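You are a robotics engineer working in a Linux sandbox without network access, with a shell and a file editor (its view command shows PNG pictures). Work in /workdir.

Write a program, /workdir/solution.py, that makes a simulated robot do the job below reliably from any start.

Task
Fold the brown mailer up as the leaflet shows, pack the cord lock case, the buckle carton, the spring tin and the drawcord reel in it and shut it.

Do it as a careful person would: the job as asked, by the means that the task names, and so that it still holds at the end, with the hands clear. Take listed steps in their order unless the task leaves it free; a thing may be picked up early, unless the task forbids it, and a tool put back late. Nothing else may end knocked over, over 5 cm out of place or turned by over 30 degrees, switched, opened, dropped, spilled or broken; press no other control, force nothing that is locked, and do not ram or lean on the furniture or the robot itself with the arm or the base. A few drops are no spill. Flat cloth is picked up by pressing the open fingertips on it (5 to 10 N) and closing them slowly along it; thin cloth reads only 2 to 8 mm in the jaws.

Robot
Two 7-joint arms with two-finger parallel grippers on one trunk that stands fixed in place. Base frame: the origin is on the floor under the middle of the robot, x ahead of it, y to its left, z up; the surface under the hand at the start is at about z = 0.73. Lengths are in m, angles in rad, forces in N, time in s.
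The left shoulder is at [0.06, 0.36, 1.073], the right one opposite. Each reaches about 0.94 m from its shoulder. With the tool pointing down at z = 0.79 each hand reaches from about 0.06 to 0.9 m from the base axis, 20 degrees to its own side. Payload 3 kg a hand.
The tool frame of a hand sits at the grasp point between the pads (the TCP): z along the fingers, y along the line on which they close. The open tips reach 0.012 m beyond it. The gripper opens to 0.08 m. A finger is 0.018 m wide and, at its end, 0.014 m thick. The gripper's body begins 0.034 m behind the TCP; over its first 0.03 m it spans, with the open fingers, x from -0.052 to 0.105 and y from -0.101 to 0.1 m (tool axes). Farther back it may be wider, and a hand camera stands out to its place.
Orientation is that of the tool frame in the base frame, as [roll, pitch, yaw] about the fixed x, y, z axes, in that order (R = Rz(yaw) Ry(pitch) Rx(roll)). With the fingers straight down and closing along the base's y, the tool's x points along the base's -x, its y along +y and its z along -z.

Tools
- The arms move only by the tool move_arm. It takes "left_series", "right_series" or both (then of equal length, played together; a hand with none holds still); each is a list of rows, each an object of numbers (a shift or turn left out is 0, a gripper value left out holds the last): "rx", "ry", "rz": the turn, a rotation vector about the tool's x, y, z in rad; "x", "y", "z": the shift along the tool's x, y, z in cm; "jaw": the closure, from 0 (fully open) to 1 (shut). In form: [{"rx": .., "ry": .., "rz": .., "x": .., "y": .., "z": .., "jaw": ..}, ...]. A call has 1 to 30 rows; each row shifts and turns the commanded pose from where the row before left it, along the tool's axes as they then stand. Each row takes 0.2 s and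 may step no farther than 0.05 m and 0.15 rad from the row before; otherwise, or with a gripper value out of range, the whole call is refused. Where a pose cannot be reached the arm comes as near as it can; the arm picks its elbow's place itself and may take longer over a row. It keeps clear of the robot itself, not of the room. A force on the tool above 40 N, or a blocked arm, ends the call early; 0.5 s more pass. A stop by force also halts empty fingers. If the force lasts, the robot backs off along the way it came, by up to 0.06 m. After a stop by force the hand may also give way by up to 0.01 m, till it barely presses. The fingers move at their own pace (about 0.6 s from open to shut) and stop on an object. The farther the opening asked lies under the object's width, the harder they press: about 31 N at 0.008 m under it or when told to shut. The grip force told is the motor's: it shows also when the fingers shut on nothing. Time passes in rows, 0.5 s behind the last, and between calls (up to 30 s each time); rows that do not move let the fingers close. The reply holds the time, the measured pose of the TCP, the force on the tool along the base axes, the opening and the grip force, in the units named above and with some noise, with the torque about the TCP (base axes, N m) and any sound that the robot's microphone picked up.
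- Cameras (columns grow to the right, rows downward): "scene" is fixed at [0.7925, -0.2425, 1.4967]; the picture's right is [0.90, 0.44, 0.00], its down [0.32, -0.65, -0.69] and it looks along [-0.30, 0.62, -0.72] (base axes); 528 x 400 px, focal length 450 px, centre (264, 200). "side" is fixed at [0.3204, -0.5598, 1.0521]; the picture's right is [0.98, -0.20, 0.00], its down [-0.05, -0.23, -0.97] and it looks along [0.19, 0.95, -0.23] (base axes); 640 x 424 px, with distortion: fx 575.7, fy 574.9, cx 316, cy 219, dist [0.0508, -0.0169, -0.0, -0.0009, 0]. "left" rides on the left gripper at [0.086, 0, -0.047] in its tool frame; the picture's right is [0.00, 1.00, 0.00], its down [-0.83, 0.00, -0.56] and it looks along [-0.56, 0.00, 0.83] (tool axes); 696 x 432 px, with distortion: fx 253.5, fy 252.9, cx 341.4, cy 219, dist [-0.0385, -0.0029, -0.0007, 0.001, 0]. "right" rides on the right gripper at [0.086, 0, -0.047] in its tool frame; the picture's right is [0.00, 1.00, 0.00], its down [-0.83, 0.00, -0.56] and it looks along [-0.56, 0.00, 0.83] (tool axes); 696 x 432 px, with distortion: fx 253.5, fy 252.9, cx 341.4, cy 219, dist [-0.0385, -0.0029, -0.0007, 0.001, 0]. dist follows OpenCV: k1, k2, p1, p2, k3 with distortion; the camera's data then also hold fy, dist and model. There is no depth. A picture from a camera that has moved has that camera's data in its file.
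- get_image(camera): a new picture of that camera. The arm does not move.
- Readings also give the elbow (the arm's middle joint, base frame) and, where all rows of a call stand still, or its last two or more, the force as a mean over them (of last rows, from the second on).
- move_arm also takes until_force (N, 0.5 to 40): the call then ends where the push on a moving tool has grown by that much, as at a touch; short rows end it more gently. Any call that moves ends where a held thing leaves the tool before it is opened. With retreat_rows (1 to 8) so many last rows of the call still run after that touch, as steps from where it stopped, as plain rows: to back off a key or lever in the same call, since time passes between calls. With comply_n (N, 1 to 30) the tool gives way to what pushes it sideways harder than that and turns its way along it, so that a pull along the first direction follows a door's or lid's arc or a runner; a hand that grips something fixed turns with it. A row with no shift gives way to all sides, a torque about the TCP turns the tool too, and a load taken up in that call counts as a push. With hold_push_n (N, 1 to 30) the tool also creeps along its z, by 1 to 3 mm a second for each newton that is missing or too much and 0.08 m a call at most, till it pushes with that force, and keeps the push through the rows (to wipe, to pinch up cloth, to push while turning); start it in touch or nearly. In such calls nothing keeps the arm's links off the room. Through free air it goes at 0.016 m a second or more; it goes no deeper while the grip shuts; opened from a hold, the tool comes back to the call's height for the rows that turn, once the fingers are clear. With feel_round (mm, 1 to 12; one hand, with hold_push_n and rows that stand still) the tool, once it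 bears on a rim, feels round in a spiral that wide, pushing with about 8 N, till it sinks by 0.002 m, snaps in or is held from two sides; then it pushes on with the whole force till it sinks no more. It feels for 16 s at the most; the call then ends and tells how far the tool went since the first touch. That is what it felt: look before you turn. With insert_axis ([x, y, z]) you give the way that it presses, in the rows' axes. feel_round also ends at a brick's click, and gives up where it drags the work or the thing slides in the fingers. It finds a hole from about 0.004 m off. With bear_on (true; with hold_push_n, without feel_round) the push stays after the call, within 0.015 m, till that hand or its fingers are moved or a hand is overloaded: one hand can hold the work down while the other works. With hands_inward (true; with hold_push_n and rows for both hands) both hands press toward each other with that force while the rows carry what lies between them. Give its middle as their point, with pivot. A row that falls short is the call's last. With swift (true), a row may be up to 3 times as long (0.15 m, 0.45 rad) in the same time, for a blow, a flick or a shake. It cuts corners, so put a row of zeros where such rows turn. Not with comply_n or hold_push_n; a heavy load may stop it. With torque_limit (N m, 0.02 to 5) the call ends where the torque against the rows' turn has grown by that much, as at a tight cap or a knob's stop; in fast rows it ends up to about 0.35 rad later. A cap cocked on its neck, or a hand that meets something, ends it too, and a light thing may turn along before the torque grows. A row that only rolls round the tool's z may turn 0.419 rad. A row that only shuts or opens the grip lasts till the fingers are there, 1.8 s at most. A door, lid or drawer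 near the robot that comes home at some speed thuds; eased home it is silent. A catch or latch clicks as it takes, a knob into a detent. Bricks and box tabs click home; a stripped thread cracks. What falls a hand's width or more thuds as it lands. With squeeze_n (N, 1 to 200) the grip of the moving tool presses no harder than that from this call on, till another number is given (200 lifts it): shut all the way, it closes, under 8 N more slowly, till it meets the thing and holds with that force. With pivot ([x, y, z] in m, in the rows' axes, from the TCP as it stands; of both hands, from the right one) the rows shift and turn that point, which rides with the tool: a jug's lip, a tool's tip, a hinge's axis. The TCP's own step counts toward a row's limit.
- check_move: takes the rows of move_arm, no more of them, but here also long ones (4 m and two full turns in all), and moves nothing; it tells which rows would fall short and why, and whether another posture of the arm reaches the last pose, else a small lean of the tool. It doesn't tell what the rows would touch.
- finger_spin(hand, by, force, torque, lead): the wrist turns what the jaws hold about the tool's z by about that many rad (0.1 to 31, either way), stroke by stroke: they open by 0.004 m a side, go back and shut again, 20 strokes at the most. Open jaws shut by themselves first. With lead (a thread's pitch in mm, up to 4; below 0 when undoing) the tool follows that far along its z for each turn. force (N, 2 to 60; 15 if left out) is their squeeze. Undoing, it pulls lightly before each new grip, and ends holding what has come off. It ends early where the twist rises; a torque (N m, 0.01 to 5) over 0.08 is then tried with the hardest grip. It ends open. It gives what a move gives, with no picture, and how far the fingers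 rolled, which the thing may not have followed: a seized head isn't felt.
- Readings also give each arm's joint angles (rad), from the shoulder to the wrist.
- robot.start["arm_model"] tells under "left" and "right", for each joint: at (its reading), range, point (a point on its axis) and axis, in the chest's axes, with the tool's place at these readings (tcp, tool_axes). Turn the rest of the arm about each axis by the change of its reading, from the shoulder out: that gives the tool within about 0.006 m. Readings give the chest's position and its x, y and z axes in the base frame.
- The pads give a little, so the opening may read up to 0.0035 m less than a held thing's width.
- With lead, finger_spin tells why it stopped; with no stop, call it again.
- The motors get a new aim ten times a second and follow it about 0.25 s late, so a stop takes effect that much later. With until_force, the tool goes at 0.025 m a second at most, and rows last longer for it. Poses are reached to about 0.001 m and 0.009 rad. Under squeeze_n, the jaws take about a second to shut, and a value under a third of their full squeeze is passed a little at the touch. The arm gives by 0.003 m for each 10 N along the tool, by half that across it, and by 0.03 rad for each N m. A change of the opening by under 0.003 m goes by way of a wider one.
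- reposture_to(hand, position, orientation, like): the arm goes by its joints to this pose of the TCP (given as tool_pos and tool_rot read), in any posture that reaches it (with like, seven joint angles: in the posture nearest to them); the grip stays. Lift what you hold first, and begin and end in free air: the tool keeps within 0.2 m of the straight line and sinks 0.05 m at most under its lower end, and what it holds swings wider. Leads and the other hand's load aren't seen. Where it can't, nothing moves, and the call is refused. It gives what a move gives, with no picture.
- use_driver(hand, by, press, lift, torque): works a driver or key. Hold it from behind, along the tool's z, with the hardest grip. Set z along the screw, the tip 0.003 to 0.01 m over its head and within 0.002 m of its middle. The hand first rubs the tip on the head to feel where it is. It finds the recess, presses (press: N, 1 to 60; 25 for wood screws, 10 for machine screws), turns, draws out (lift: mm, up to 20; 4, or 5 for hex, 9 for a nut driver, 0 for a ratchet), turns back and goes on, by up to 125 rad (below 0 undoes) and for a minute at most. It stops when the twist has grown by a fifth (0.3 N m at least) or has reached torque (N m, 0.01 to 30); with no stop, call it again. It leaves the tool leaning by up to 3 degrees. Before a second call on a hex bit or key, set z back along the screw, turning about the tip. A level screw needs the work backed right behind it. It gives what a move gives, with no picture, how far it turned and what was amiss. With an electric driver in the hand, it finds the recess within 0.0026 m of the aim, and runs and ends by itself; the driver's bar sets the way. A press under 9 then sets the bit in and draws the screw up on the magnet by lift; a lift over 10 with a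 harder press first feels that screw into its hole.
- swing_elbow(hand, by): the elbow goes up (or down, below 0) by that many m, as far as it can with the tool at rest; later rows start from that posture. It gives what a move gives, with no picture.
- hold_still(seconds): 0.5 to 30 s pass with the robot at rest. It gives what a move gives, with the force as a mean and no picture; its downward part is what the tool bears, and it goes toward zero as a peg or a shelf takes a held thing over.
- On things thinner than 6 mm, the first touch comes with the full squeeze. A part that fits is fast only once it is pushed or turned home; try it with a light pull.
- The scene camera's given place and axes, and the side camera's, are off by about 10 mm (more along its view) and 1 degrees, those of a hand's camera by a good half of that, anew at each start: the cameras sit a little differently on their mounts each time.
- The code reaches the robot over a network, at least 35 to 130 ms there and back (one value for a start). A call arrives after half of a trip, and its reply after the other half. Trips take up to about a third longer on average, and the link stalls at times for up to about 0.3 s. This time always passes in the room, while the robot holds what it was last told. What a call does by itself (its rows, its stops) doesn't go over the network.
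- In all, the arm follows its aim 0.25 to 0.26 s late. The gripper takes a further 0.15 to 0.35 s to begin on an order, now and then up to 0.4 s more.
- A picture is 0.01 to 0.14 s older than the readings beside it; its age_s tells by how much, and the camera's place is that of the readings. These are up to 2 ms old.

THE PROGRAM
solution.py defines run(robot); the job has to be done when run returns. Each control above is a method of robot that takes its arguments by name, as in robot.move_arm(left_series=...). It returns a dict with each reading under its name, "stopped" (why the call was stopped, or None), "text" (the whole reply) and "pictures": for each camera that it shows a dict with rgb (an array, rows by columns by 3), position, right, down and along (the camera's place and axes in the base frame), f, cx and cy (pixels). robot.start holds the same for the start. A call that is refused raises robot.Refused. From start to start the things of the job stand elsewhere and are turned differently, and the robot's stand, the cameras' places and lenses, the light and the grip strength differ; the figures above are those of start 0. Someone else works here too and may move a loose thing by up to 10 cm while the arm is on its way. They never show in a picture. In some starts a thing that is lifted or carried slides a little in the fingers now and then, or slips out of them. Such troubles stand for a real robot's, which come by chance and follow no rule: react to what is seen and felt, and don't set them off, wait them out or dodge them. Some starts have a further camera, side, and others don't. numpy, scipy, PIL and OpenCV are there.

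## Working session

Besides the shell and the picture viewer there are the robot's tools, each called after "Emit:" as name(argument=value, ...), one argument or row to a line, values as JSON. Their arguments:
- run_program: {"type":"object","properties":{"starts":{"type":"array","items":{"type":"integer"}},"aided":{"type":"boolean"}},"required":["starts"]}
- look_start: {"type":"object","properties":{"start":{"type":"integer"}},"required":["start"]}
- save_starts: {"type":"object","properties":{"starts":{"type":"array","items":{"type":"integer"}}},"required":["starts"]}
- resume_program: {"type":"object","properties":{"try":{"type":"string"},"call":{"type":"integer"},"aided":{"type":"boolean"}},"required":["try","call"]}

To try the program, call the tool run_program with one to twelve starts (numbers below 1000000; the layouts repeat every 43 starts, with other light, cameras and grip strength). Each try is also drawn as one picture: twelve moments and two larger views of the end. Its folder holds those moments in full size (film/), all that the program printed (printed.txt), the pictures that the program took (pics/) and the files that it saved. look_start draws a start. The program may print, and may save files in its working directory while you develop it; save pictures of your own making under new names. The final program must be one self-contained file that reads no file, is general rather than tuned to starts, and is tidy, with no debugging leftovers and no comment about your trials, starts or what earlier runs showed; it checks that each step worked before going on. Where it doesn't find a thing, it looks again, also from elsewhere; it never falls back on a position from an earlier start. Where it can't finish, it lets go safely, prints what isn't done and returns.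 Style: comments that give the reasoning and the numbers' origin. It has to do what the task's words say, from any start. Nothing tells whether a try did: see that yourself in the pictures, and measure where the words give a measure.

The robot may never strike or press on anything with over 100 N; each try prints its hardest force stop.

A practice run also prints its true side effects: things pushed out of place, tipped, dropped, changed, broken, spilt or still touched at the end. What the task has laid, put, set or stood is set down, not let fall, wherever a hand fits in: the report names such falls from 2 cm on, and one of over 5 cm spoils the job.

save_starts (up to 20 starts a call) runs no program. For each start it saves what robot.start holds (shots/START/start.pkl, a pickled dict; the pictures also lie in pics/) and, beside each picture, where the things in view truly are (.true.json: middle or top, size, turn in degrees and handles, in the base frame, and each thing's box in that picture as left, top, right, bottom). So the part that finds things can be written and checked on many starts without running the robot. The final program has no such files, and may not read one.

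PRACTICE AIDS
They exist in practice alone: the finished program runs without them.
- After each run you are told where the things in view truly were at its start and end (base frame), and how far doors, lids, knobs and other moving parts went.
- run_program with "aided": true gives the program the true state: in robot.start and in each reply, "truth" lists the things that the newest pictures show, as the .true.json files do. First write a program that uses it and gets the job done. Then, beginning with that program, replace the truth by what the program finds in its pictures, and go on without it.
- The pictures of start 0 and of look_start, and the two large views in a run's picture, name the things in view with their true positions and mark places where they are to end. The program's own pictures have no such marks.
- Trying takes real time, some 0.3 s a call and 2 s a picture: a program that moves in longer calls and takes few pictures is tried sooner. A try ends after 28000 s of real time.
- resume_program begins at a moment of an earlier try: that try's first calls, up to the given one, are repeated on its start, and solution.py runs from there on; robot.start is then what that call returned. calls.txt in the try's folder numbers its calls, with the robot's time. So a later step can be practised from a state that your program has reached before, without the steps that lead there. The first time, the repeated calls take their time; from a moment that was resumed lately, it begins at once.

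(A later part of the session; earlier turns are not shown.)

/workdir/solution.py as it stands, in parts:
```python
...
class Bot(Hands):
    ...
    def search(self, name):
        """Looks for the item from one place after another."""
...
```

```bash
cd /workdir; python3 - <<'E'
import ast,re,collections
s=open('solution.py').read(); t=ast.parse(s)
names=[n.name for n in ast.walk(t) if isinstance(n,(ast.FunctionDef,ast.ClassDef))]
for n in t.body:
    if isinstance(n,ast.Assign):
        for g in n.targets:
            names+=[x.id for x in ast.walk(g) if isinstance(x,ast.Name)]
    if isinstance(n,(ast.Import,ast.ImportFrom)): names+=[(a.asname or a.name) for a in n.names]
use=collections.Counter([n.id for n in ast.walk(t) if isinstance(n,ast.Name) and isinstance(n.ctx,ast.Load)]+[n.attr for n in ast.walk(t) if isinstance(n,ast.Attribute)])
print('unused',[n for n in names if not use[n] and not n.startswith('__')])
print('long',[i+1 for i,l in enumerate(s.split('\n')) if len(l)>125])
print([ (i+1,l.strip()) for i,l in enumerate(s.split('\n')) if re.search(r'\b(trial|runs?|starts?|debug|TODO|earlier|practice|truth)\b',l)])
E
python3 -m pyflakes solution.py 2>&1 | head
```

```text
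unused ['run']
long [1261, 1426, 1570, 1573, 1738, 1741, 1971, 2027, 2028, 2029, 2048]
[(308, 'trial = changed(state, key, change)'), (309, 'score = overlap(shots, trial)'), (311, 'state, best, climbing = trial, score, True'), (329, 'def outward(trial):'), (330, 'points = in_room(EDGE_POINTS, trial)'), (368, "starts = [{'x': xs[0] + 5 * row + 54 * sin(yaw), 'y': ys[0] + 5 * column - 54 * cos(yaw), 'yaw': yaw}"), (370, 'starts.sort(key=lambda state: -overlap(shots, state))'), (371, "fits = [rough_fit(shots, state, {'x': 24, 'y': 24, 'yaw': 8}, 4) for state in starts[:4]]"), (641, 'def passed(start, goal):'), (642, '"""The postures that a swing passes, for each row of starts and goals."""'), (643, 'return start[:, None] + (goal - start)[:, None] * np.linspace(0.06, 0.94, 19)[:, None]'), (650, 'self.robot, self.reply = robot, robot.start'), (651, 'start = robot.start'), (652, "self.arm = {hand: Arm(start['arm_model'][hand], start['chest position'], start['chest axes']) for hand in OTHER}"), (873, '# A crowded swing to the start counts for little, since a detour can be taken.'), (880, 'def swing_cost(self, hand, start, goal, others):'), (881, '"""For each row of starts and goals: the swing\'s cost, and the tool\'s least height on the way."""'), (882, 'arm, q = self.arm[hand], passed(start, goal)'), (920, '"""Brings the hand above the way\'s start."""'), (968, "starts = [{**state, 'x': state['x'] + x, 'y': state['y'] + y, 'yaw': state['yaw'] + yaw}"), (970, 'for start in sorted(starts, key=lambda start: -overlap(shots, start))[:3]:'), (971, "start = rough_fit(shots, start, {'x': 16, 'y': 16, 'yaw': 8}, 3)[0]"), (972, 'fit = max(fit, fine_fit(shots, rough_fit(shots, start, spread, 3)[0], spread), key=lambda fit: fit[1])'), (1033, '"""Takes the hand to the way\'s start, with a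 last look from above it."""'), (1625, 'def carry_places(start, goal, step=20):'), (1630, "turn = wrap(goal['yaw'] - start['yaw'])"), (1632, 'for share in np.linspace(0, 1, 2 + int(max(distance(start, goal), 4 * abs(turn)) / step)):'), (1633, "(x, y), yaw = middle(start) + share * (middle(goal) - middle(start)), start['yaw'] + share * turn"), (1806, 'start, push = back_ear_start, back_ear_push'), (1807, 'parts = [([moved(start(-16), 45, 0, 30), moved(start(-16), 24, 0, 9), start(-16)], 45),'), (1808, '([start(a) for a in range(0, 81, 10)], 10),'), (1809, '([start(a) for a in (60, 40, 20)] + [moved(start(20), 40, -10, 10), moved(start(20), 60, -20, 60),'), (2131, "start = bot.state['back'] + bot.state['lid'] - 90, bot.state.get('tuck', 0)"), (2133, "pinch(bot, 'left', on_side(-1, [grip(*start, 50, 50), grip(*start), grip(*bent), grip(*rest, 60)]), 'tuck')"), (2135, '[*np.linspace(start, bent, 12), *[bent] * 4, *np.linspace(bent, rest, 7)]]))'), (2297, 'def run(robot):')]
python3.13: No module named pyflakes
```

```bash
cd /workdir; cat src/d_arm.py
```

```text
# ---------------------------------------------------------------- the arms

OTHER = {'left': 'right', 'right': 'left'}
SIDE = {'left': -1, 'right': 1}  # the side of the mailer that each hand works on
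TIP = 12.2  # the fingertips reach this far beyond the TCP; they are 18 wide and 13.5 thick

# The hand as balls in the tool frame (x, y, z, radius): body, camera, wrist and, last, three for the fingers.
HAND = np.array([(0, y, z, r) for y in (-78, -40, 0, 40, 78) for z, r in ((-54, 26), (-78, 31))]
                + [(94, 0, -59, 22), (60, 0, -78, 12), (-40, 0, -60, 22), (0, -68, -122, 30), (0, 90, -100, 20)]
                + [(0, 0, -125, 48), (0, 0, -170, 50), (0, 0, -215, 55), (0, 0, -250, 50)]
                + [(0, 0, -8, 22), (0, -45, -12, 22), (0, 45, -12, 22)], float)
# The balls on the arm: three on its column, two on its shoulder, then upper arm, elbow, forearm and wrist.
LINK_RADII = vec(85, 72, 72, 72, 72, 70, 70, 85, 80, 65, 60, 50, 55, 55, 45, 45, 60)
UPPER_ARM, WRIST, FLANGE, FINGERS = 5, 12, 17, -3  # where these parts begin among an arm's balls


def hand_balls(p, R):
    return p[:, None] + HAND[:, :3] @ R.transpose(0, 2, 1), HAND[:, 3]


def some(balls, first, end):
    return balls[0][:, first:end], balls[1][first:end]


def damped_step(Jt, error):
    return (Jt @ np.linalg.solve(Jt.transpose(0, 2, 1) @ Jt + 4e-4 * np.eye(6), error[:, :, None]))[:, :, 0]


class Arm:
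    """One arm's kinematics in the base frame, for many postures (rows of joint angles) at once."""

    def __init__(self, model, chest, chest_axes):
        C = np.array(chest_axes).T
        self.zero = np.array(model['at'])
        self.low, self.high = np.array(model['range']).T
        self.points, self.tcp = ((np.array(model[key]) @ C.T + chest) * 1000 for key in ('point', 'tcp'))
        self.axes = np.array([unit(C @ axis) for axis in model['axis']])
        self.tool = Rotation.from_matrix(C @ np.array(model['tool_axes']).T).as_matrix()
        self.skew = np.array([np.cross(np.eye(3), axis) for axis in self.axes])

    def forward(self, q):
        """The tool's position and axes, and each joint's point and axis."""
        angles = (q - self.zero)[:, :, None, None]
        turns = np.eye(3) + np.sin(angles) * self.skew + (1 - np.cos(angles)) * (self.skew @ self.skew)
        R, t, points, directions = np.broadcast_to(np.eye(3), (len(q), 3, 3)), np.zeros((len(q), 3)), [], []
        for i in range(7):
            points.append(R @ self.points[i] + t)
            directions.append(R @ self.axes[i])
            R = R @ turns[:, i]
            t = points[-1] - R @ self.points[i]
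        return R @ self.tcp + t, R @ self.tool, np.stack(points, 1), np.stack(directions, 1)

    def solve(self, q, p, R, rounds=4):
        """Damped least squares toward the pose; returns the postures and how far each stays off (mm)."""
        for k in range(rounds + 1):
            at, turned, points, directions = self.forward(q)
            error = np.hstack([(p - at) / 1000, Rotation.from_matrix(R @ turned.transpose(0, 2, 1)).as_rotvec()])
            if k == rounds or np.abs(error).max() < 2e-4:
                break
            Jt = np.concatenate([np.cross(directions, (at[:, None] - points) / 1000), directions], 2)
            change = damped_step(Jt, error)
            # A joint at the end of its range is left out, so that the others make up for it.
            stuck = np.where(change > 0, q >= self.high, q <= self.low)
            if stuck.any():
                change = damped_step(Jt * ~stuck[:, :, None], error)
            q = np.clip(q + change / np.maximum(1, 2 * np.abs(change).max(1, keepdims=True)), self.low, self.high)
        return q, 1000 * np.linalg.norm(error[:, :3], axis=1) + 100 * np.linalg.norm(error[:, 3:], axis=1)

    def postures(self, p, R):
        """Different postures that reach the pose, from seeds with the elbow swung round and the wrist turned."""
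        x, y, _ = p - self.points[0]
        bearing = np.arctan2(y, x) * self.axes[0][2]
        seeds = [[bearing + swing, 0.3, -0.8 * swing, 2.0, 0, 0.8, wrist]
                 for swing in np.arange(-1.6, 1.7, 0.4) for wrist in (-2.9, -0.8, 1.3)]
        q, error = self.solve(np.clip(seeds, self.low, self.high), p, R, 25)
        kept = []
        for posture in q[error < 0.5]:
            if all(np.abs(posture - other).max() > 0.15 for other in kept):
                kept.append(posture)
        return np.array(kept).reshape(-1, 7)

    def balls(self, q):
        """The arm's links, from the shoulder on, and the hand."""
        p, R, points, directions = self.forward(q.reshape(-1, 7))
        shoulder, elbow, wrist = points[:, 1], points[:, 3], points[:, 5]
        forearm = directions[:, 4] * np.sign(np.sum(directions[:, 4] * (wrist - elbow), 1))[:, None]
        links = [shoulder - below * Z for below in (290, 200, 110)] + [shoulder + s * directions[:, 1] for s in (-65, 65)]
        links += [(shoulder + points[:, 2]) / 2, points[:, 2], elbow + 45 * directions[:, 3], elbow - 45 * directions[:, 3],
                  wrist - 280 * forearm, wrist - 200 * forearm, wrist - 170 * forearm - 55 * directions[:, 5]]
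        links += [wrist - back * forearm + aside * directions[:, 5] for back in (0, 100) for aside in (-55, 55)] + [wrist]
        centres, radii = hand_balls(p, R)
        return np.concatenate([np.stack(links, 1), centres], 1), np.r_[LINK_RADII, radii]

    def own_clearance(self, balls):
        """The least distance from the trunk, of the links from the table and of the hand from the shoulder."""
        centres, radii = balls
        trunk = np.hypot(centres[:, :, 0] + 30, centres[:, :, 1]) - 40 - radii
        table = centres[:, :, 2] - TABLE - 20 - radii
        shoulder = np.linalg.norm(centres - vec(*self.points[0, :2], 1000), axis=2) - 90 - radii
        return np.hstack([trunk[:, UPPER_ARM:], table[:, UPPER_ARM:FLANGE], shoulder[:, WRIST:]]).min(1)


UNREACHABLE = 150  # the cost of a way that no posture can follow


def passed(start, goal):
    """The postures that a swing passes, for each row of starts and goals."""
    return start[:, None] + (goal - start)[:, None] * np.linspace(0.06, 0.94, 19)[:, None]


class Hands:
    """Moves the hands along waypoints, which are given in each hand's own frame of work."""

    def __init__(self, robot):
        self.robot, self.reply = robot, robot.start
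        start = robot.start
        self.arm = {hand: Arm(start['arm_model'][hand], start['chest position'], start['chest axes']) for hand in OTHER}
        # Rows are steps from the commanded pose, so that pose is kept track of.
        self.aim = {hand: self.measured(hand) for hand in OTHER}
        self.came_from = dict(self.aim)  # where the last swing ended: a way out if the hand is held up
        self.frame = {hand: (np.eye(3), TABLE * Z) for hand in OTHER}
        self.room = None
        self.high = 200  # the height at which the hands travel
        self.gripped_at = dict.fromkeys(OTHER, np.inf)  # the height at which the jaws last gripped
        self.clicks = 0
        self.shunned = {hand: [] for hand in OTHER}  # postures in which the arm was held up

    # ---- readings

    def measured(self, hand):
        return (np.array(self.reply[hand + '_tool_pos']) * 1000,
                Rotation.from_euler('xyz', self.reply[hand + '_tool_rot']).as_matrix())

    def joints(self, hand):
        return np.array([self.reply[hand + '_joint angles']])

    def balls(self, hand):
        return self.arm[hand].balls(self.joints(hand))

    def width(self, hand):
        return self.reply[hand + '_width'] * 1000

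    def force(self, hand):
        return self.frame[hand][0].T @ self.reply[hand + '_ft_force']

    def to_base(self, hand, waypoint):
        R, t = self.frame[hand]
        return t + R @ waypoint[0], R @ waypoint[1]

    def to_frame(self, hand, pose):
        R, t = self.frame[hand]
        return R.T @ (pose[0] - t), R.T @ pose[1]

    def pose(self, hand):
        return self.to_frame(hand, self.aim[hand])

    def short(self, hand):
        """How far the hand is held back from its commanded place."""
        return self.to_frame(hand, self.measured(hand))[0] - self.pose(hand)[0]

    def set_frame(self, hand, place):
        self.frame[hand] = rot(Z, place['yaw']), vec(place['x'], place['y'], TABLE)

    # ---- straight moves

    def rows(self, ways, step, turn):
        """For each row: the number of the waypoint it leads to, each hand's row, and where the hands then are."""
        rows, at = [], {hand: self.aim[hand] for hand in ways}
        for number, waypoints in enumerate(zip(*ways.values())):
            goals = [self.to_base(hand, waypoint) for hand, waypoint in zip(ways, waypoints)]
            count = max(len(between(at[hand], goal, step, turn)) for hand, goal in zip(ways, goals))
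            for poses in zip(*[between(at[hand], goal, step, turn, count) for hand, goal in zip(ways, goals)]):
                row = {}
                for hand, waypoint, pose in zip(ways, waypoints, poses):
                    (p, R), at[hand] = at[hand], pose
                    values = np.r_[R.T @ (pose[0] - p) / 10, Rotation.from_matrix(R.T @ pose[1]).as_rotvec()]
                    row[hand] = dict(zip(('x', 'y', 'z', 'rx', 'ry', 'rz'), values.tolist()))
                    if len(waypoint) > 2 and waypoint[2] is not None:
                        row[hand]['jaw'] = float(np.clip(1 - waypoint[2] / 80, 0, 1))
                rows.append((number, row, dict(at)))
        return rows

    def together(self, ways, step=45, turn=0.145, again=2, **options):
        """Moves each given hand along its way, at most step mm and turn rad to a row."""
        rows = self.rows(ways, step, turn)
        while rows:
            count = 30
            if 'left' in ways and self.room:
                count = self.keep_elbow_off_wall([at['left'] for _, _, at in rows[:count]])
            part, rows = rows[:count], rows[count:]
            self.reply = self.robot.move_arm(**{hand + '_series': [row[hand] for _, row, _ in part] for hand in ways},
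                                             **options)
            self.clicks += self.reply['text'].count('click')
            self.aim.update(part[-1][2])
            if self.reply['stopped']:
                return self.after_stop(ways, part, step, turn, again, options)
        for hand in ways:
            if np.linalg.norm(self.short(hand)) > 17:
                self.take_aim(ways)
                self.shun([hand])
                raise Trouble(f'the {hand} hand fell short')

    def keep_elbow_off_wall(self, poses):
        """The elbow drifts as the hand moves. Where it would meet the wall, it is first swung up and away.

        Returns how many of the poses the hand may go through before the elbow is checked again.
        """
        turns = Rotation.from_matrix([a[1].T @ b[1] for a, b in zip([self.aim['left']] + poses, poses)]).magnitude()
        for _ in range(6):
            q = self.joints('left')
            for pose in poses:
                q = np.vstack([q, self.arm['left'].solve(q[-1:], *pose)[0]])
            clearance = self.room.clearance(some(self.arm['left'].balls(q), UPPER_ARM, WRIST))
            margin = clearance[1:] - min(3, clearance[0] - 1)
            # With the wrist straight it may go another way than foreseen, by 150 mm for each rad that the hand turns.
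            sure = margin > 150 * np.cumsum(turns * (np.abs(q[1:, 5]) < 0.25))
            if margin.min() > 0 and sure[0]:
                return np.cumprod(sure).sum()
            self.reply = self.robot.swing_elbow(hand='left', by=0.012)
        self.shun(['left'])
        raise Trouble('the left elbow would meet the wall')

    def shun(self, hands):
        for hand in hands:
            self.shunned[hand].append(self.joints(hand))

    def take_aim(self, hands):
        self.aim.update({hand: self.measured(hand) for hand in hands})

    def after_stop(self, ways, part, step, turn, again, options):
        """A stop sets the commanded poses to where the hands are. A jolt passes, so the move is taken up again."""
        why, meant = self.reply['stopped'], dict(self.aim)
        self.take_aim(OTHER)
        if 'blocked' in why:
            self.shun(ways)
        # Card that gives way in the jaws is reported as having left them.
        gave_way = 'left the tool' in why and all(self.width(hand) > 1.5 for hand in OTHER if f'{hand} hand' in why)
        if not (again > 0 and 'force' in why or again > -4 and gave_way):
            raise Trouble(why)
        row = re.search(r'row (\d+)', why)
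        number = min(part[:int(row[1])] if row else part,
                     key=lambda row: sum(np.linalg.norm(row[2][hand][0] - self.aim[hand][0]) for hand in ways))[0]
        for hand in set(OTHER) - set(ways):
            if np.linalg.norm(meant[hand][0] - self.aim[hand][0]) > 3:
                self.go(hand, [self.to_frame(hand, meant[hand])], step=4, again=again - 1)
        self.together({hand: way[number:] for hand, way in ways.items()}, step, turn, again - 1, **options)

    def go(self, hand, way, **options):
        self.together({hand: way}, **options)

    def grip(self, hand, opening, squeeze=200):
        self.go(hand, [(*self.pose(hand), opening)], squeeze_n=squeeze)
        self.gripped_at[hand] = self.pose(hand)[0][2]

    def shift(self, hand, *shifts, **options):
        p, R = self.pose(hand)
        self.go(hand, [(p + shift, R) for shift in np.cumsum(shifts, axis=0)], **options)

    def press(self, hand, newtons):
        """Sinks till the hand bears on the work with about this force; the arm gives by 1 mm for each 3 N or so."""
        for _ in range(4):
            missing = newtons - self.force(hand)[2]
            depth = min(5, missing / 3.3, 12 - self.short(hand)[2])
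            if depth < 1:
                return
            self.shift(hand, -depth * Z, 0 * Z, step=2)

    def rise(self, hand):
        """Straight up, and upright once it is clear: leaning, the wrist might come too near the shoulder."""
        p, R = self.pose(hand)
        if p[2] < self.high - 1:
            way = [(vec(p[0], p[1], min(p[2] + 45, self.high)), R), self.over((p, R))]
            try:
                self.go(hand, way)
            except Trouble:
                self.go(hand, way[1:] if self.give_way(OTHER[hand]) else [self.to_frame(hand, self.came_from[hand])])

    def give_way(self, hand):
        """If the hand is aloft and near the other arm, it moves off by 100 mm; tells whether it did."""
        (ours, radii), (theirs, sizes) = self.balls(hand), self.balls(OTHER[hand])
        apart = ours[0, WRIST:, None] - theirs[0]
        gaps = np.linalg.norm(apart, axis=2) - radii[WRIST:, None] - sizes
        if gaps.min() > 60 or self.pose(hand)[0][2] < self.high - 20:
            return False
        away = unit(apart.reshape(-1, 3)[gaps.argmin()] * vec(1, 1, 0))
        self.shift(hand, self.frame[hand][0].T @ (100 * away))
        return True

    def wait(self, seconds):
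        self.reply = self.robot.hold_still(seconds=seconds)

    # ---- choosing postures
    # Straight moves keep the posture that they begin in, so each way begins with a swing to the
    # posture that follows it best: clear of the joints' limits, the room and the other arm.

    def over(self, waypoint):
        return vec(*waypoint[0][:2], max(self.high, waypoint[0][2])), upright(waypoint[1])

    def crowding(self, hand, q, others):
        """The cost of coming near anything, for each series of postures."""
        balls = self.arm[hand].balls(q)
        cost = np.maximum(0, 20 - self.arm[hand].own_clearance(balls)) ** 2 / 60
        if self.room:
            # The robot keeps clear of itself, but not of the room.
            clearance = self.room.clearance(some(balls, UPPER_ARM, FINGERS))
            cost += np.maximum(0, 25 - clearance) ** 2 / 60 + UNREACHABLE * (clearance < -5)
        if others:
            # It stops at a gap of 5 mm or less between these balls.
            apart = gap(balls, others)
            cost += np.maximum(0, 40 - apart) ** 2 / 200 + 1.5 * np.maximum(0, 14 - apart)
        return cost.reshape(len(q), -1).max(1)

    def plan(self, hand, way, others=None, leave_room=None):
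        """The best series of postures for the way, beginning and ending above it, and its cost.

        others: balls to keep clear of all the way; leave_room: balls that the other arm sweeps afterward.
        """
        arm, at = self.arm[hand], self.to_base(hand, self.over(way[0]))
        series = [arm.postures(*at)]
        if not len(series[0]):
            return None, np.inf
        cost = np.zeros(len(series[0]))
        ends = []
        for waypoint in [*way, backed_off(way[-1]), self.over(backed_off(way[-1]))]:
            for at in between(at, self.to_base(hand, waypoint), 60, 0.25):
                q, error = arm.solve(series[-1], *at)
                cost = np.maximum(cost, np.where(error > 1, 30 * error, 0))
                series.append(q)
            ends.append(len(series) - 1)
        q, now = np.stack(series, 1), self.joints(hand)
        slack = np.minimum(q - arm.low, arm.high - q).min(1)
        cost += 200 * (np.maximum(0, 0.25 - slack) ** 2).sum(1)
        # A joint that jumps tells of a singular pose; the arm itself tends to keep its third joint near 0.
        cost += 20 * np.maximum(0, np.abs(np.diff(q, axis=1)).max((1, 2)) - 0.45) + 2 * np.abs(q[:, :, 2]).mean(1)
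        # With the wrist straight, the elbow has to swing to turn the hand, and it is hard to tell how far.
        cost += 20 * np.maximum(0, 0.3 - np.abs(q[:, :, 5]).min(1))
        cost += 10 * sum(np.abs(q - bad).max(2).min(1) < 0.3 for bad in self.shunned[hand])
        # A crowded swing to the start counts for little, since a detour can be taken.
        cost += 0.2 * np.abs(q[:, 0] - now).max(1) + np.minimum(4, self.swing_cost(hand, now, q[:, 0], others)[0])
        cost += self.crowding(hand, q, others)
        if leave_room:
            cost += self.crowding(hand, q[:, ends[-3], None], leave_room)
        return q[np.argmin(cost)], cost.min()

    def swing_cost(self, hand, start, goal, others):
        """For each row of starts and goals: the swing's cost, and the tool's least height on the way."""
        arm, q = self.arm[hand], passed(start, goal)
        p = arm.forward(q.reshape(-1, 7))[0].reshape(len(q), -1, 3) - TABLE * Z
        cost, lowest = self.crowding(hand, q, others), p[:, :, 2].min(1)
        if self.room:
            # Rather than let the tool sink by 50 mm or stray by 200, the robot takes a way of its own, some
            # 100 mm off this one. The postures looked at leave out the ends, and so show 3/4 of either.
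            sinks = lowest < p[:, [0, -1], 2].min(1) - 37
            strays = np.linalg.norm(p[:, p.shape[1] // 2] - p[:, [0, -1]].mean(1), axis=1) > 150
            clearance = self.room.clearance(some(arm.balls(q), UPPER_ARM, FINGERS)).reshape(len(q), -1).min(1)
            cost += (sinks | strays) * np.maximum(0, 100 - clearance) / 5
        return cost, lowest

    def detour(self, hand, goal, others):
        """The postures to swing through: the goal, and before it one raised or turned aside if that gives more room."""
        def best_of(vias):
            vias = np.clip(np.vstack(vias), arm.low + 0.1, arm.high - 0.1)
            costs, lowest = zip(self.swing_cost(hand, now, vias, others), self.swing_cost(hand, vias, goal, others))
            costs = 1 + np.hypot(*costs) + np.maximum(0, self.high - 30 - np.minimum(*lowest))
            return vias[np.argmin(costs)], costs.min()

        arm, now, goal = self.arm[hand], self.joints(hand), goal[None]
        direct = self.swing_cost(hand, now, goal, others)[0][0]
        if direct < 1.5:
            return goal
        aside = [now + share * (goal - now) + vec(turn, -lift, 0, bend, 0, 0, 0) for share in (0, 0.5, 1)
                 for turn in (-0.7, 0, 0.7) for lift in (-0.4, 0, 0.4, 0.8) for bend in (-0.5, 0, 0.4)]
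        # Where only the elbow swings round, the tool sinks halfway; there it may just be lifted.
        halfway = passed(now, goal)[0, 5:14:2]
        p, R = arm.forward(halfway)[:2]
        via, cost = best_of(aside + [arm.solve(halfway, p + vec(50, 0, lift), R, 8)[0] for lift in (100, 160, 220, 280)])
        for size in (0.3, 0.3, 0.3, 0.15, 0.15, 0.15):
            if cost > 1.5:
                via, cost = best_of([via, via + size * np.eye(7), via - size * np.eye(7)])
        if min(direct, cost) > UNREACHABLE:
            raise Trouble(f'the {hand} arm has no room to swing')
        return goal if direct < cost else np.vstack([via, goal])

    def swing(self, hand, way, leave_room=None):
        """Brings the hand above the way's start."""
        self.rise(hand)
        others = self.balls(OTHER[hand])
        series, cost = self.plan(hand, way, others, leave_room)
        if cost > UNREACHABLE:
            raise OutOfReach(f'the {hand} arm cannot reach')
        postures = self.detour(hand, series[0], others)
        for q, p, R in zip(postures, *self.arm[hand].forward(postures)[:2]):
            self.reply = self.robot.reposture_to(hand=hand, position=(p / 1000).tolist(), like=q.tolist(),
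                                                 orientation=Rotation.from_matrix(R).as_euler('xyz').tolist())
            self.aim[hand] = self.came_from[hand] = p, R
            if self.reply['stopped']:
                self.take_aim(OTHER)
                raise Trouble(self.reply['stopped'])

    def sweep(self, hand, way):
        """The balls that the arm would sweep along the way."""
        q, _ = self.plan(hand, way)
        return None if q is None else self.arm[hand].balls(q)
```

```bash
cd /workdir; cat src/e_bot.py
```

```text
# ---------------------------------------------------------------- hands and eyes together

ROOM = {'x': 0, 'y': 0, 'yaw': 0}  # the base frame, as a frame of work
FITS = 0.6  # a right fit has at least this share of the mailer's outline on an edge in the picture


def distance(a, b):
    return np.hypot(a['x'] - b['x'], a['y'] - b['y'])


def near(a, b, reach, turn):
    return distance(a, b) < reach and abs(wrap(a['yaw'] - b['yaw'])) < turn


def fit_mailer(shots, state, loose, doubt):
    """The state that fits the shots, and how well. The loose creases may be 5 degrees off, those in doubt more."""
    spread = {**dict.fromkeys(loose, 5), 'x': 12, 'y': 12, 'yaw': 4, **doubt}
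    fit = fine_fit(shots, state, spread)
    if doubt or fit[1] < 0.8:
        # A wall that leans toward the camera looks much like one that leans away, so the state that is
        # expected stands unless another fits clearly better.
        other = fine_fit(shots, rough_fit(shots, state, {k: v / 2 for k, v in spread.items()}, 3)[0], spread)
        if other[1] > fit[1] + 0.03 or overlap(shots, other[0]) > overlap(shots, fit[0]) + 60:
            fit = other
    if fit[1] < FITS:
        # Someone may have moved it by 100 mm.
        shifts = range(-120, 121, 30)
        starts = [{**state, 'x': state['x'] + x, 'y': state['y'] + y, 'yaw': state['yaw'] + yaw}
                  for x in shifts for y in shifts for yaw in range(-45, 46, 15)]
        for start in sorted(starts, key=lambda start: -overlap(shots, start))[:3]:
            start = rough_fit(shots, start, {'x': 16, 'y': 16, 'yaw': 8}, 3)[0]
            fit = max(fit, fine_fit(shots, rough_fit(shots, start, spread, 3)[0], spread), key=lambda fit: fit[1])
    return fit


class Bot(Hands):
    """Keeps track of the mailer, the items and what each hand holds."""

    def __init__(self, robot):
        super().__init__(robot)
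        self.mount = {hand: np.zeros(6) for hand in OTHER}
        self.casts = {hand: [] for hand in OTHER}
        self.state, self.items, self.holding, self.packed = None, {}, {}, []
        self.lifted = set()  # items that were taken up and not set down on the table again
        self.settled = set()  # creases that are held in place or hidden, and so no longer looked for
        self.first_place = self.place = None
        self.leeway = 20  # how far the mailer may lie from its place of work

    def shot(self, hand, picture=None):
        picture = picture or self.robot.get_image(camera=hand)['pictures'][hand]
        (p, R), half = self.measured(hand), self.width(hand) / 2
        fingers = [(p + R @ vec(0, side * (half + y), z), radius)
                   for side in (-1, 1) for y, z, radius in ((7, 3, 19), (10, -14, 21), (14, -30, 24))]
        centres, radii = self.balls(OTHER[hand])
        return Shot(picture, self.mount[hand], self.casts[hand], fingers + list(zip(centres[0], radii)))

    def expect(self, values):
        self.state = {**self.state, **values}
        # A swing may sink by 50 mm, and the fingertips are to pass 20 mm above the card.
        self.high = max(200, in_room(CORNERS, self.state)[:, 2].max() - TABLE + TIP + 70)

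    def settle(self, angles):
        self.expect(angles)
        self.settled.update(angles)

    def loose(self):
        return [name for name in self.state if name in PANELS and name not in self.settled]

    def look(self, hands, doubt=None):
        """Finds the mailer anew with these hands' cameras; their frames of work follow it."""
        state, share = fit_mailer([self.shot(hand) for hand in hands], self.state, self.loose(), doubt or {})
        if share < FITS:
            raise Trouble('the mailer does not look as it should')
        self.expect(state)
        for hand in hands:
            self.set_frame(hand, state)

    def check(self, hand, creases):
        """Looks whether the creases rest as they should; each comes with its usual, least and greatest angle."""
        self.expect({name: angles[0] for name, angles in creases.items()})
        self.look([hand], {name: 30 for name in creases})
        for name, (_, least, greatest) in creases.items():
            if not least < self.state[name] < greatest:
                raise Trouble(f'the {name} stands at {self.state[name]:.0f} degrees')

    def clear_for(self, hand, way):
        """Parks the other hand if it is idle and in the way."""
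        other = OTHER[hand]
        if other not in self.holding and self.plan(hand, way, self.balls(other))[1] > self.plan(hand, way)[1] + 1:
            self.park(other, self.sweep(hand, way))

    def approach(self, hand, way, leave_room=None):
        """Takes the hand to the way's start, with a last look from above it."""
        self.release(hand)
        self.set_frame(hand, self.state)
        self.clear_for(hand, way)
        self.swing(hand, way, leave_room)
        before = self.state
        self.look([hand])
        if not near(before, self.state, 20, 6):
            raise Trouble('the mailer has moved')
        self.go(hand, way[:1])

    def park(self, hand, leave_room=None):
        """Draws the hand back to its own side."""
        self.release(hand)
        self.set_frame(hand, ROOM)
        y = min(480, self.room.wall - 150) if hand == 'left' else -380
        ways = [[(vec(x, y, z), down(camera))] for x, z, camera in ((320, 380, -X), (330, 560, -X), (640, 420, -X))]
        others = self.balls(OTHER[hand])
        self.swing(hand, min(ways, key=lambda way: self.plan(hand, way, others, leave_room)[1]), leave_room)

    def release(self, hand):
        """Takes the push off a held wall, opens and backs off along the fingers."""
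        held = self.holding.pop(hand, None)
        if held:
            p, R = self.pose(hand)
            # A side wall that is not seated uncurls, and would hook on a finger that stayed near.
            opening = 80 if held == 'side wall' else min(80, max(50, self.width(hand) + 14))
            p = p + Z * (20 if held == 'ears' else 5)
            self.go(hand, [(p, R, opening)] * 4 + [backed_off((p, R))], step=25)

    def set_down(self, hand):
        """What the jaws hold aloft is lowered to where it was gripped, or till it bears on something."""
        p, R = self.pose(hand)
        if self.width(hand) > 1.5 and self.reply[hand + '_finger_force'] > 5 and p[2] > self.gripped_at[hand] + 10:
            with suppress(Trouble):
                self.go(hand, [(vec(p[0], p[1], self.gripped_at[hand]), R)], step=10, again=0, until_force=8)

    def let_go(self):
        """Frees both hands, whatever they were at."""
        for hand in OTHER:
            try:
                self.set_down(hand)
                if self.pose(hand)[0][2] < self.high - 1:
                    self.holding.setdefault(hand, 'something')
                self.release(hand)
                self.rise(hand)
            except (Trouble, self.robot.Refused):
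                self.take_aim(OTHER)

    def look_from_both_sides(self):
        for hand in OTHER:
            self.set_frame(hand, self.place)
            way = on_side(SIDE[hand], [(vec(200, -10, 310), down(X))])
            self.clear_for(hand, way)
            self.swing(hand, way)
        self.look(OTHER, dict.fromkeys(self.loose(), 30))

    # ---- the items

    def table_area(self):
        return self.room.edge, 950, self.place['y'] - 150, self.room.wall

    def spot(self, name, shots, area):
        """Notes the item's place, if any of the shots shows it."""
        found = [find_item(name, shot, self.room, self.state, area) for shot in shots]
        found = [item for item in found if item]
        if found:
            self.items[name] = max(found, key=lambda item: item['score'])
        return bool(found)

    def search(self, name):
        """Looks for the item from one place after another."""
        self.release('left')
        self.set_frame('left', ROOM)
        x, y = self.room.edge, self.room.wall
        for place, camera in (((x + 130, y - 200), -X), ((x + 300, y - 130), Y), ((x + 300, y - 300), -Y),
                              ((x + 130, y - 450), -X)):
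            way = [(vec(*place, 310), down(camera))]
            self.clear_for('left', way)
            self.swing('left', way)
            if self.spot(name, [self.shot('left')], self.table_area()):
                return
        raise Trouble(f'the {name} is nowhere to be seen')


def survey(bot):
    """Finds the blank, the room and the items, and sets the hand cameras right.

    A camera's offset on its mount turns with the hand, so views from opposite sides tell it.
    """
    shots = [bot.shot(hand) for hand in OTHER]
    blank = find_blank(shots)
    if blank is None:
        raise Trouble('no blank in sight')
    bot.room = Room(shots, blank)
    middle = vec(blank['x'] - 54 * sin(blank['yaw']), blank['y'] + 54 * cos(blank['yaw']), 0)
    middle = np.minimum(middle, vec(min(510, bot.room.foot(middle[1]) - 200), 130, 0))  # within both arms' reach
    for hand, offset, camera in (('right', vec(0, 60, 310), Y), ('right', vec(0, -90, 220), -Y),
                                 ('right', vec(-30, -300, 310), -Y), ('left', vec(0, 90, 220), Y),
                                 ('left', vec(0, -10, 310), -Y)):
        bot.set_frame(hand, ROOM)
        bot.swing(hand, [(middle + offset, down(camera))])
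        shots.append(bot.shot(hand))
    bot.swing('left', [(vec(bot.room.edge + 150, bot.room.wall - 210, 310), down(-X))])
    shots.append(bot.shot('left'))
    blank, share = find_blank(shots[2:]) or blank, 0
    for _ in range(2):
        blank, share = fine_fit(shots, blank, {'x': 50, 'y': 50, 'yaw': 20}, list(bot.mount.values()))
    if share < 0.75:
        for mount in bot.mount.values():
            mount[:] = 0
        raise Trouble('the views of the blank do not agree')
    bot.state, bot.room = blank, Room(shots, blank)
    # The mailer is worked on with its lid away from the robot, 520 mm from the wall: that leaves the left arm
    # and the items their room. The arms have most play 490 mm ahead. Lying flat it needs 335 mm to the leaflet.
    y = bot.room.wall - 520
    foot = bot.room.foot(y + vec(-130, -60, 0, 60, 130)).min()
    x = min(max(490, bot.room.edge + 135), foot - 200)
    bot.place = {'x': x, 'y': y, 'yaw': -90}
    bot.first_place = {**bot.place, 'x': min(max(420, bot.room.edge + 35), foot - 335)}
    for name in ITEMS:
        if not bot.spot(name, [shots[0], shots[-1]], bot.table_area()):
            bot.search(name)
```

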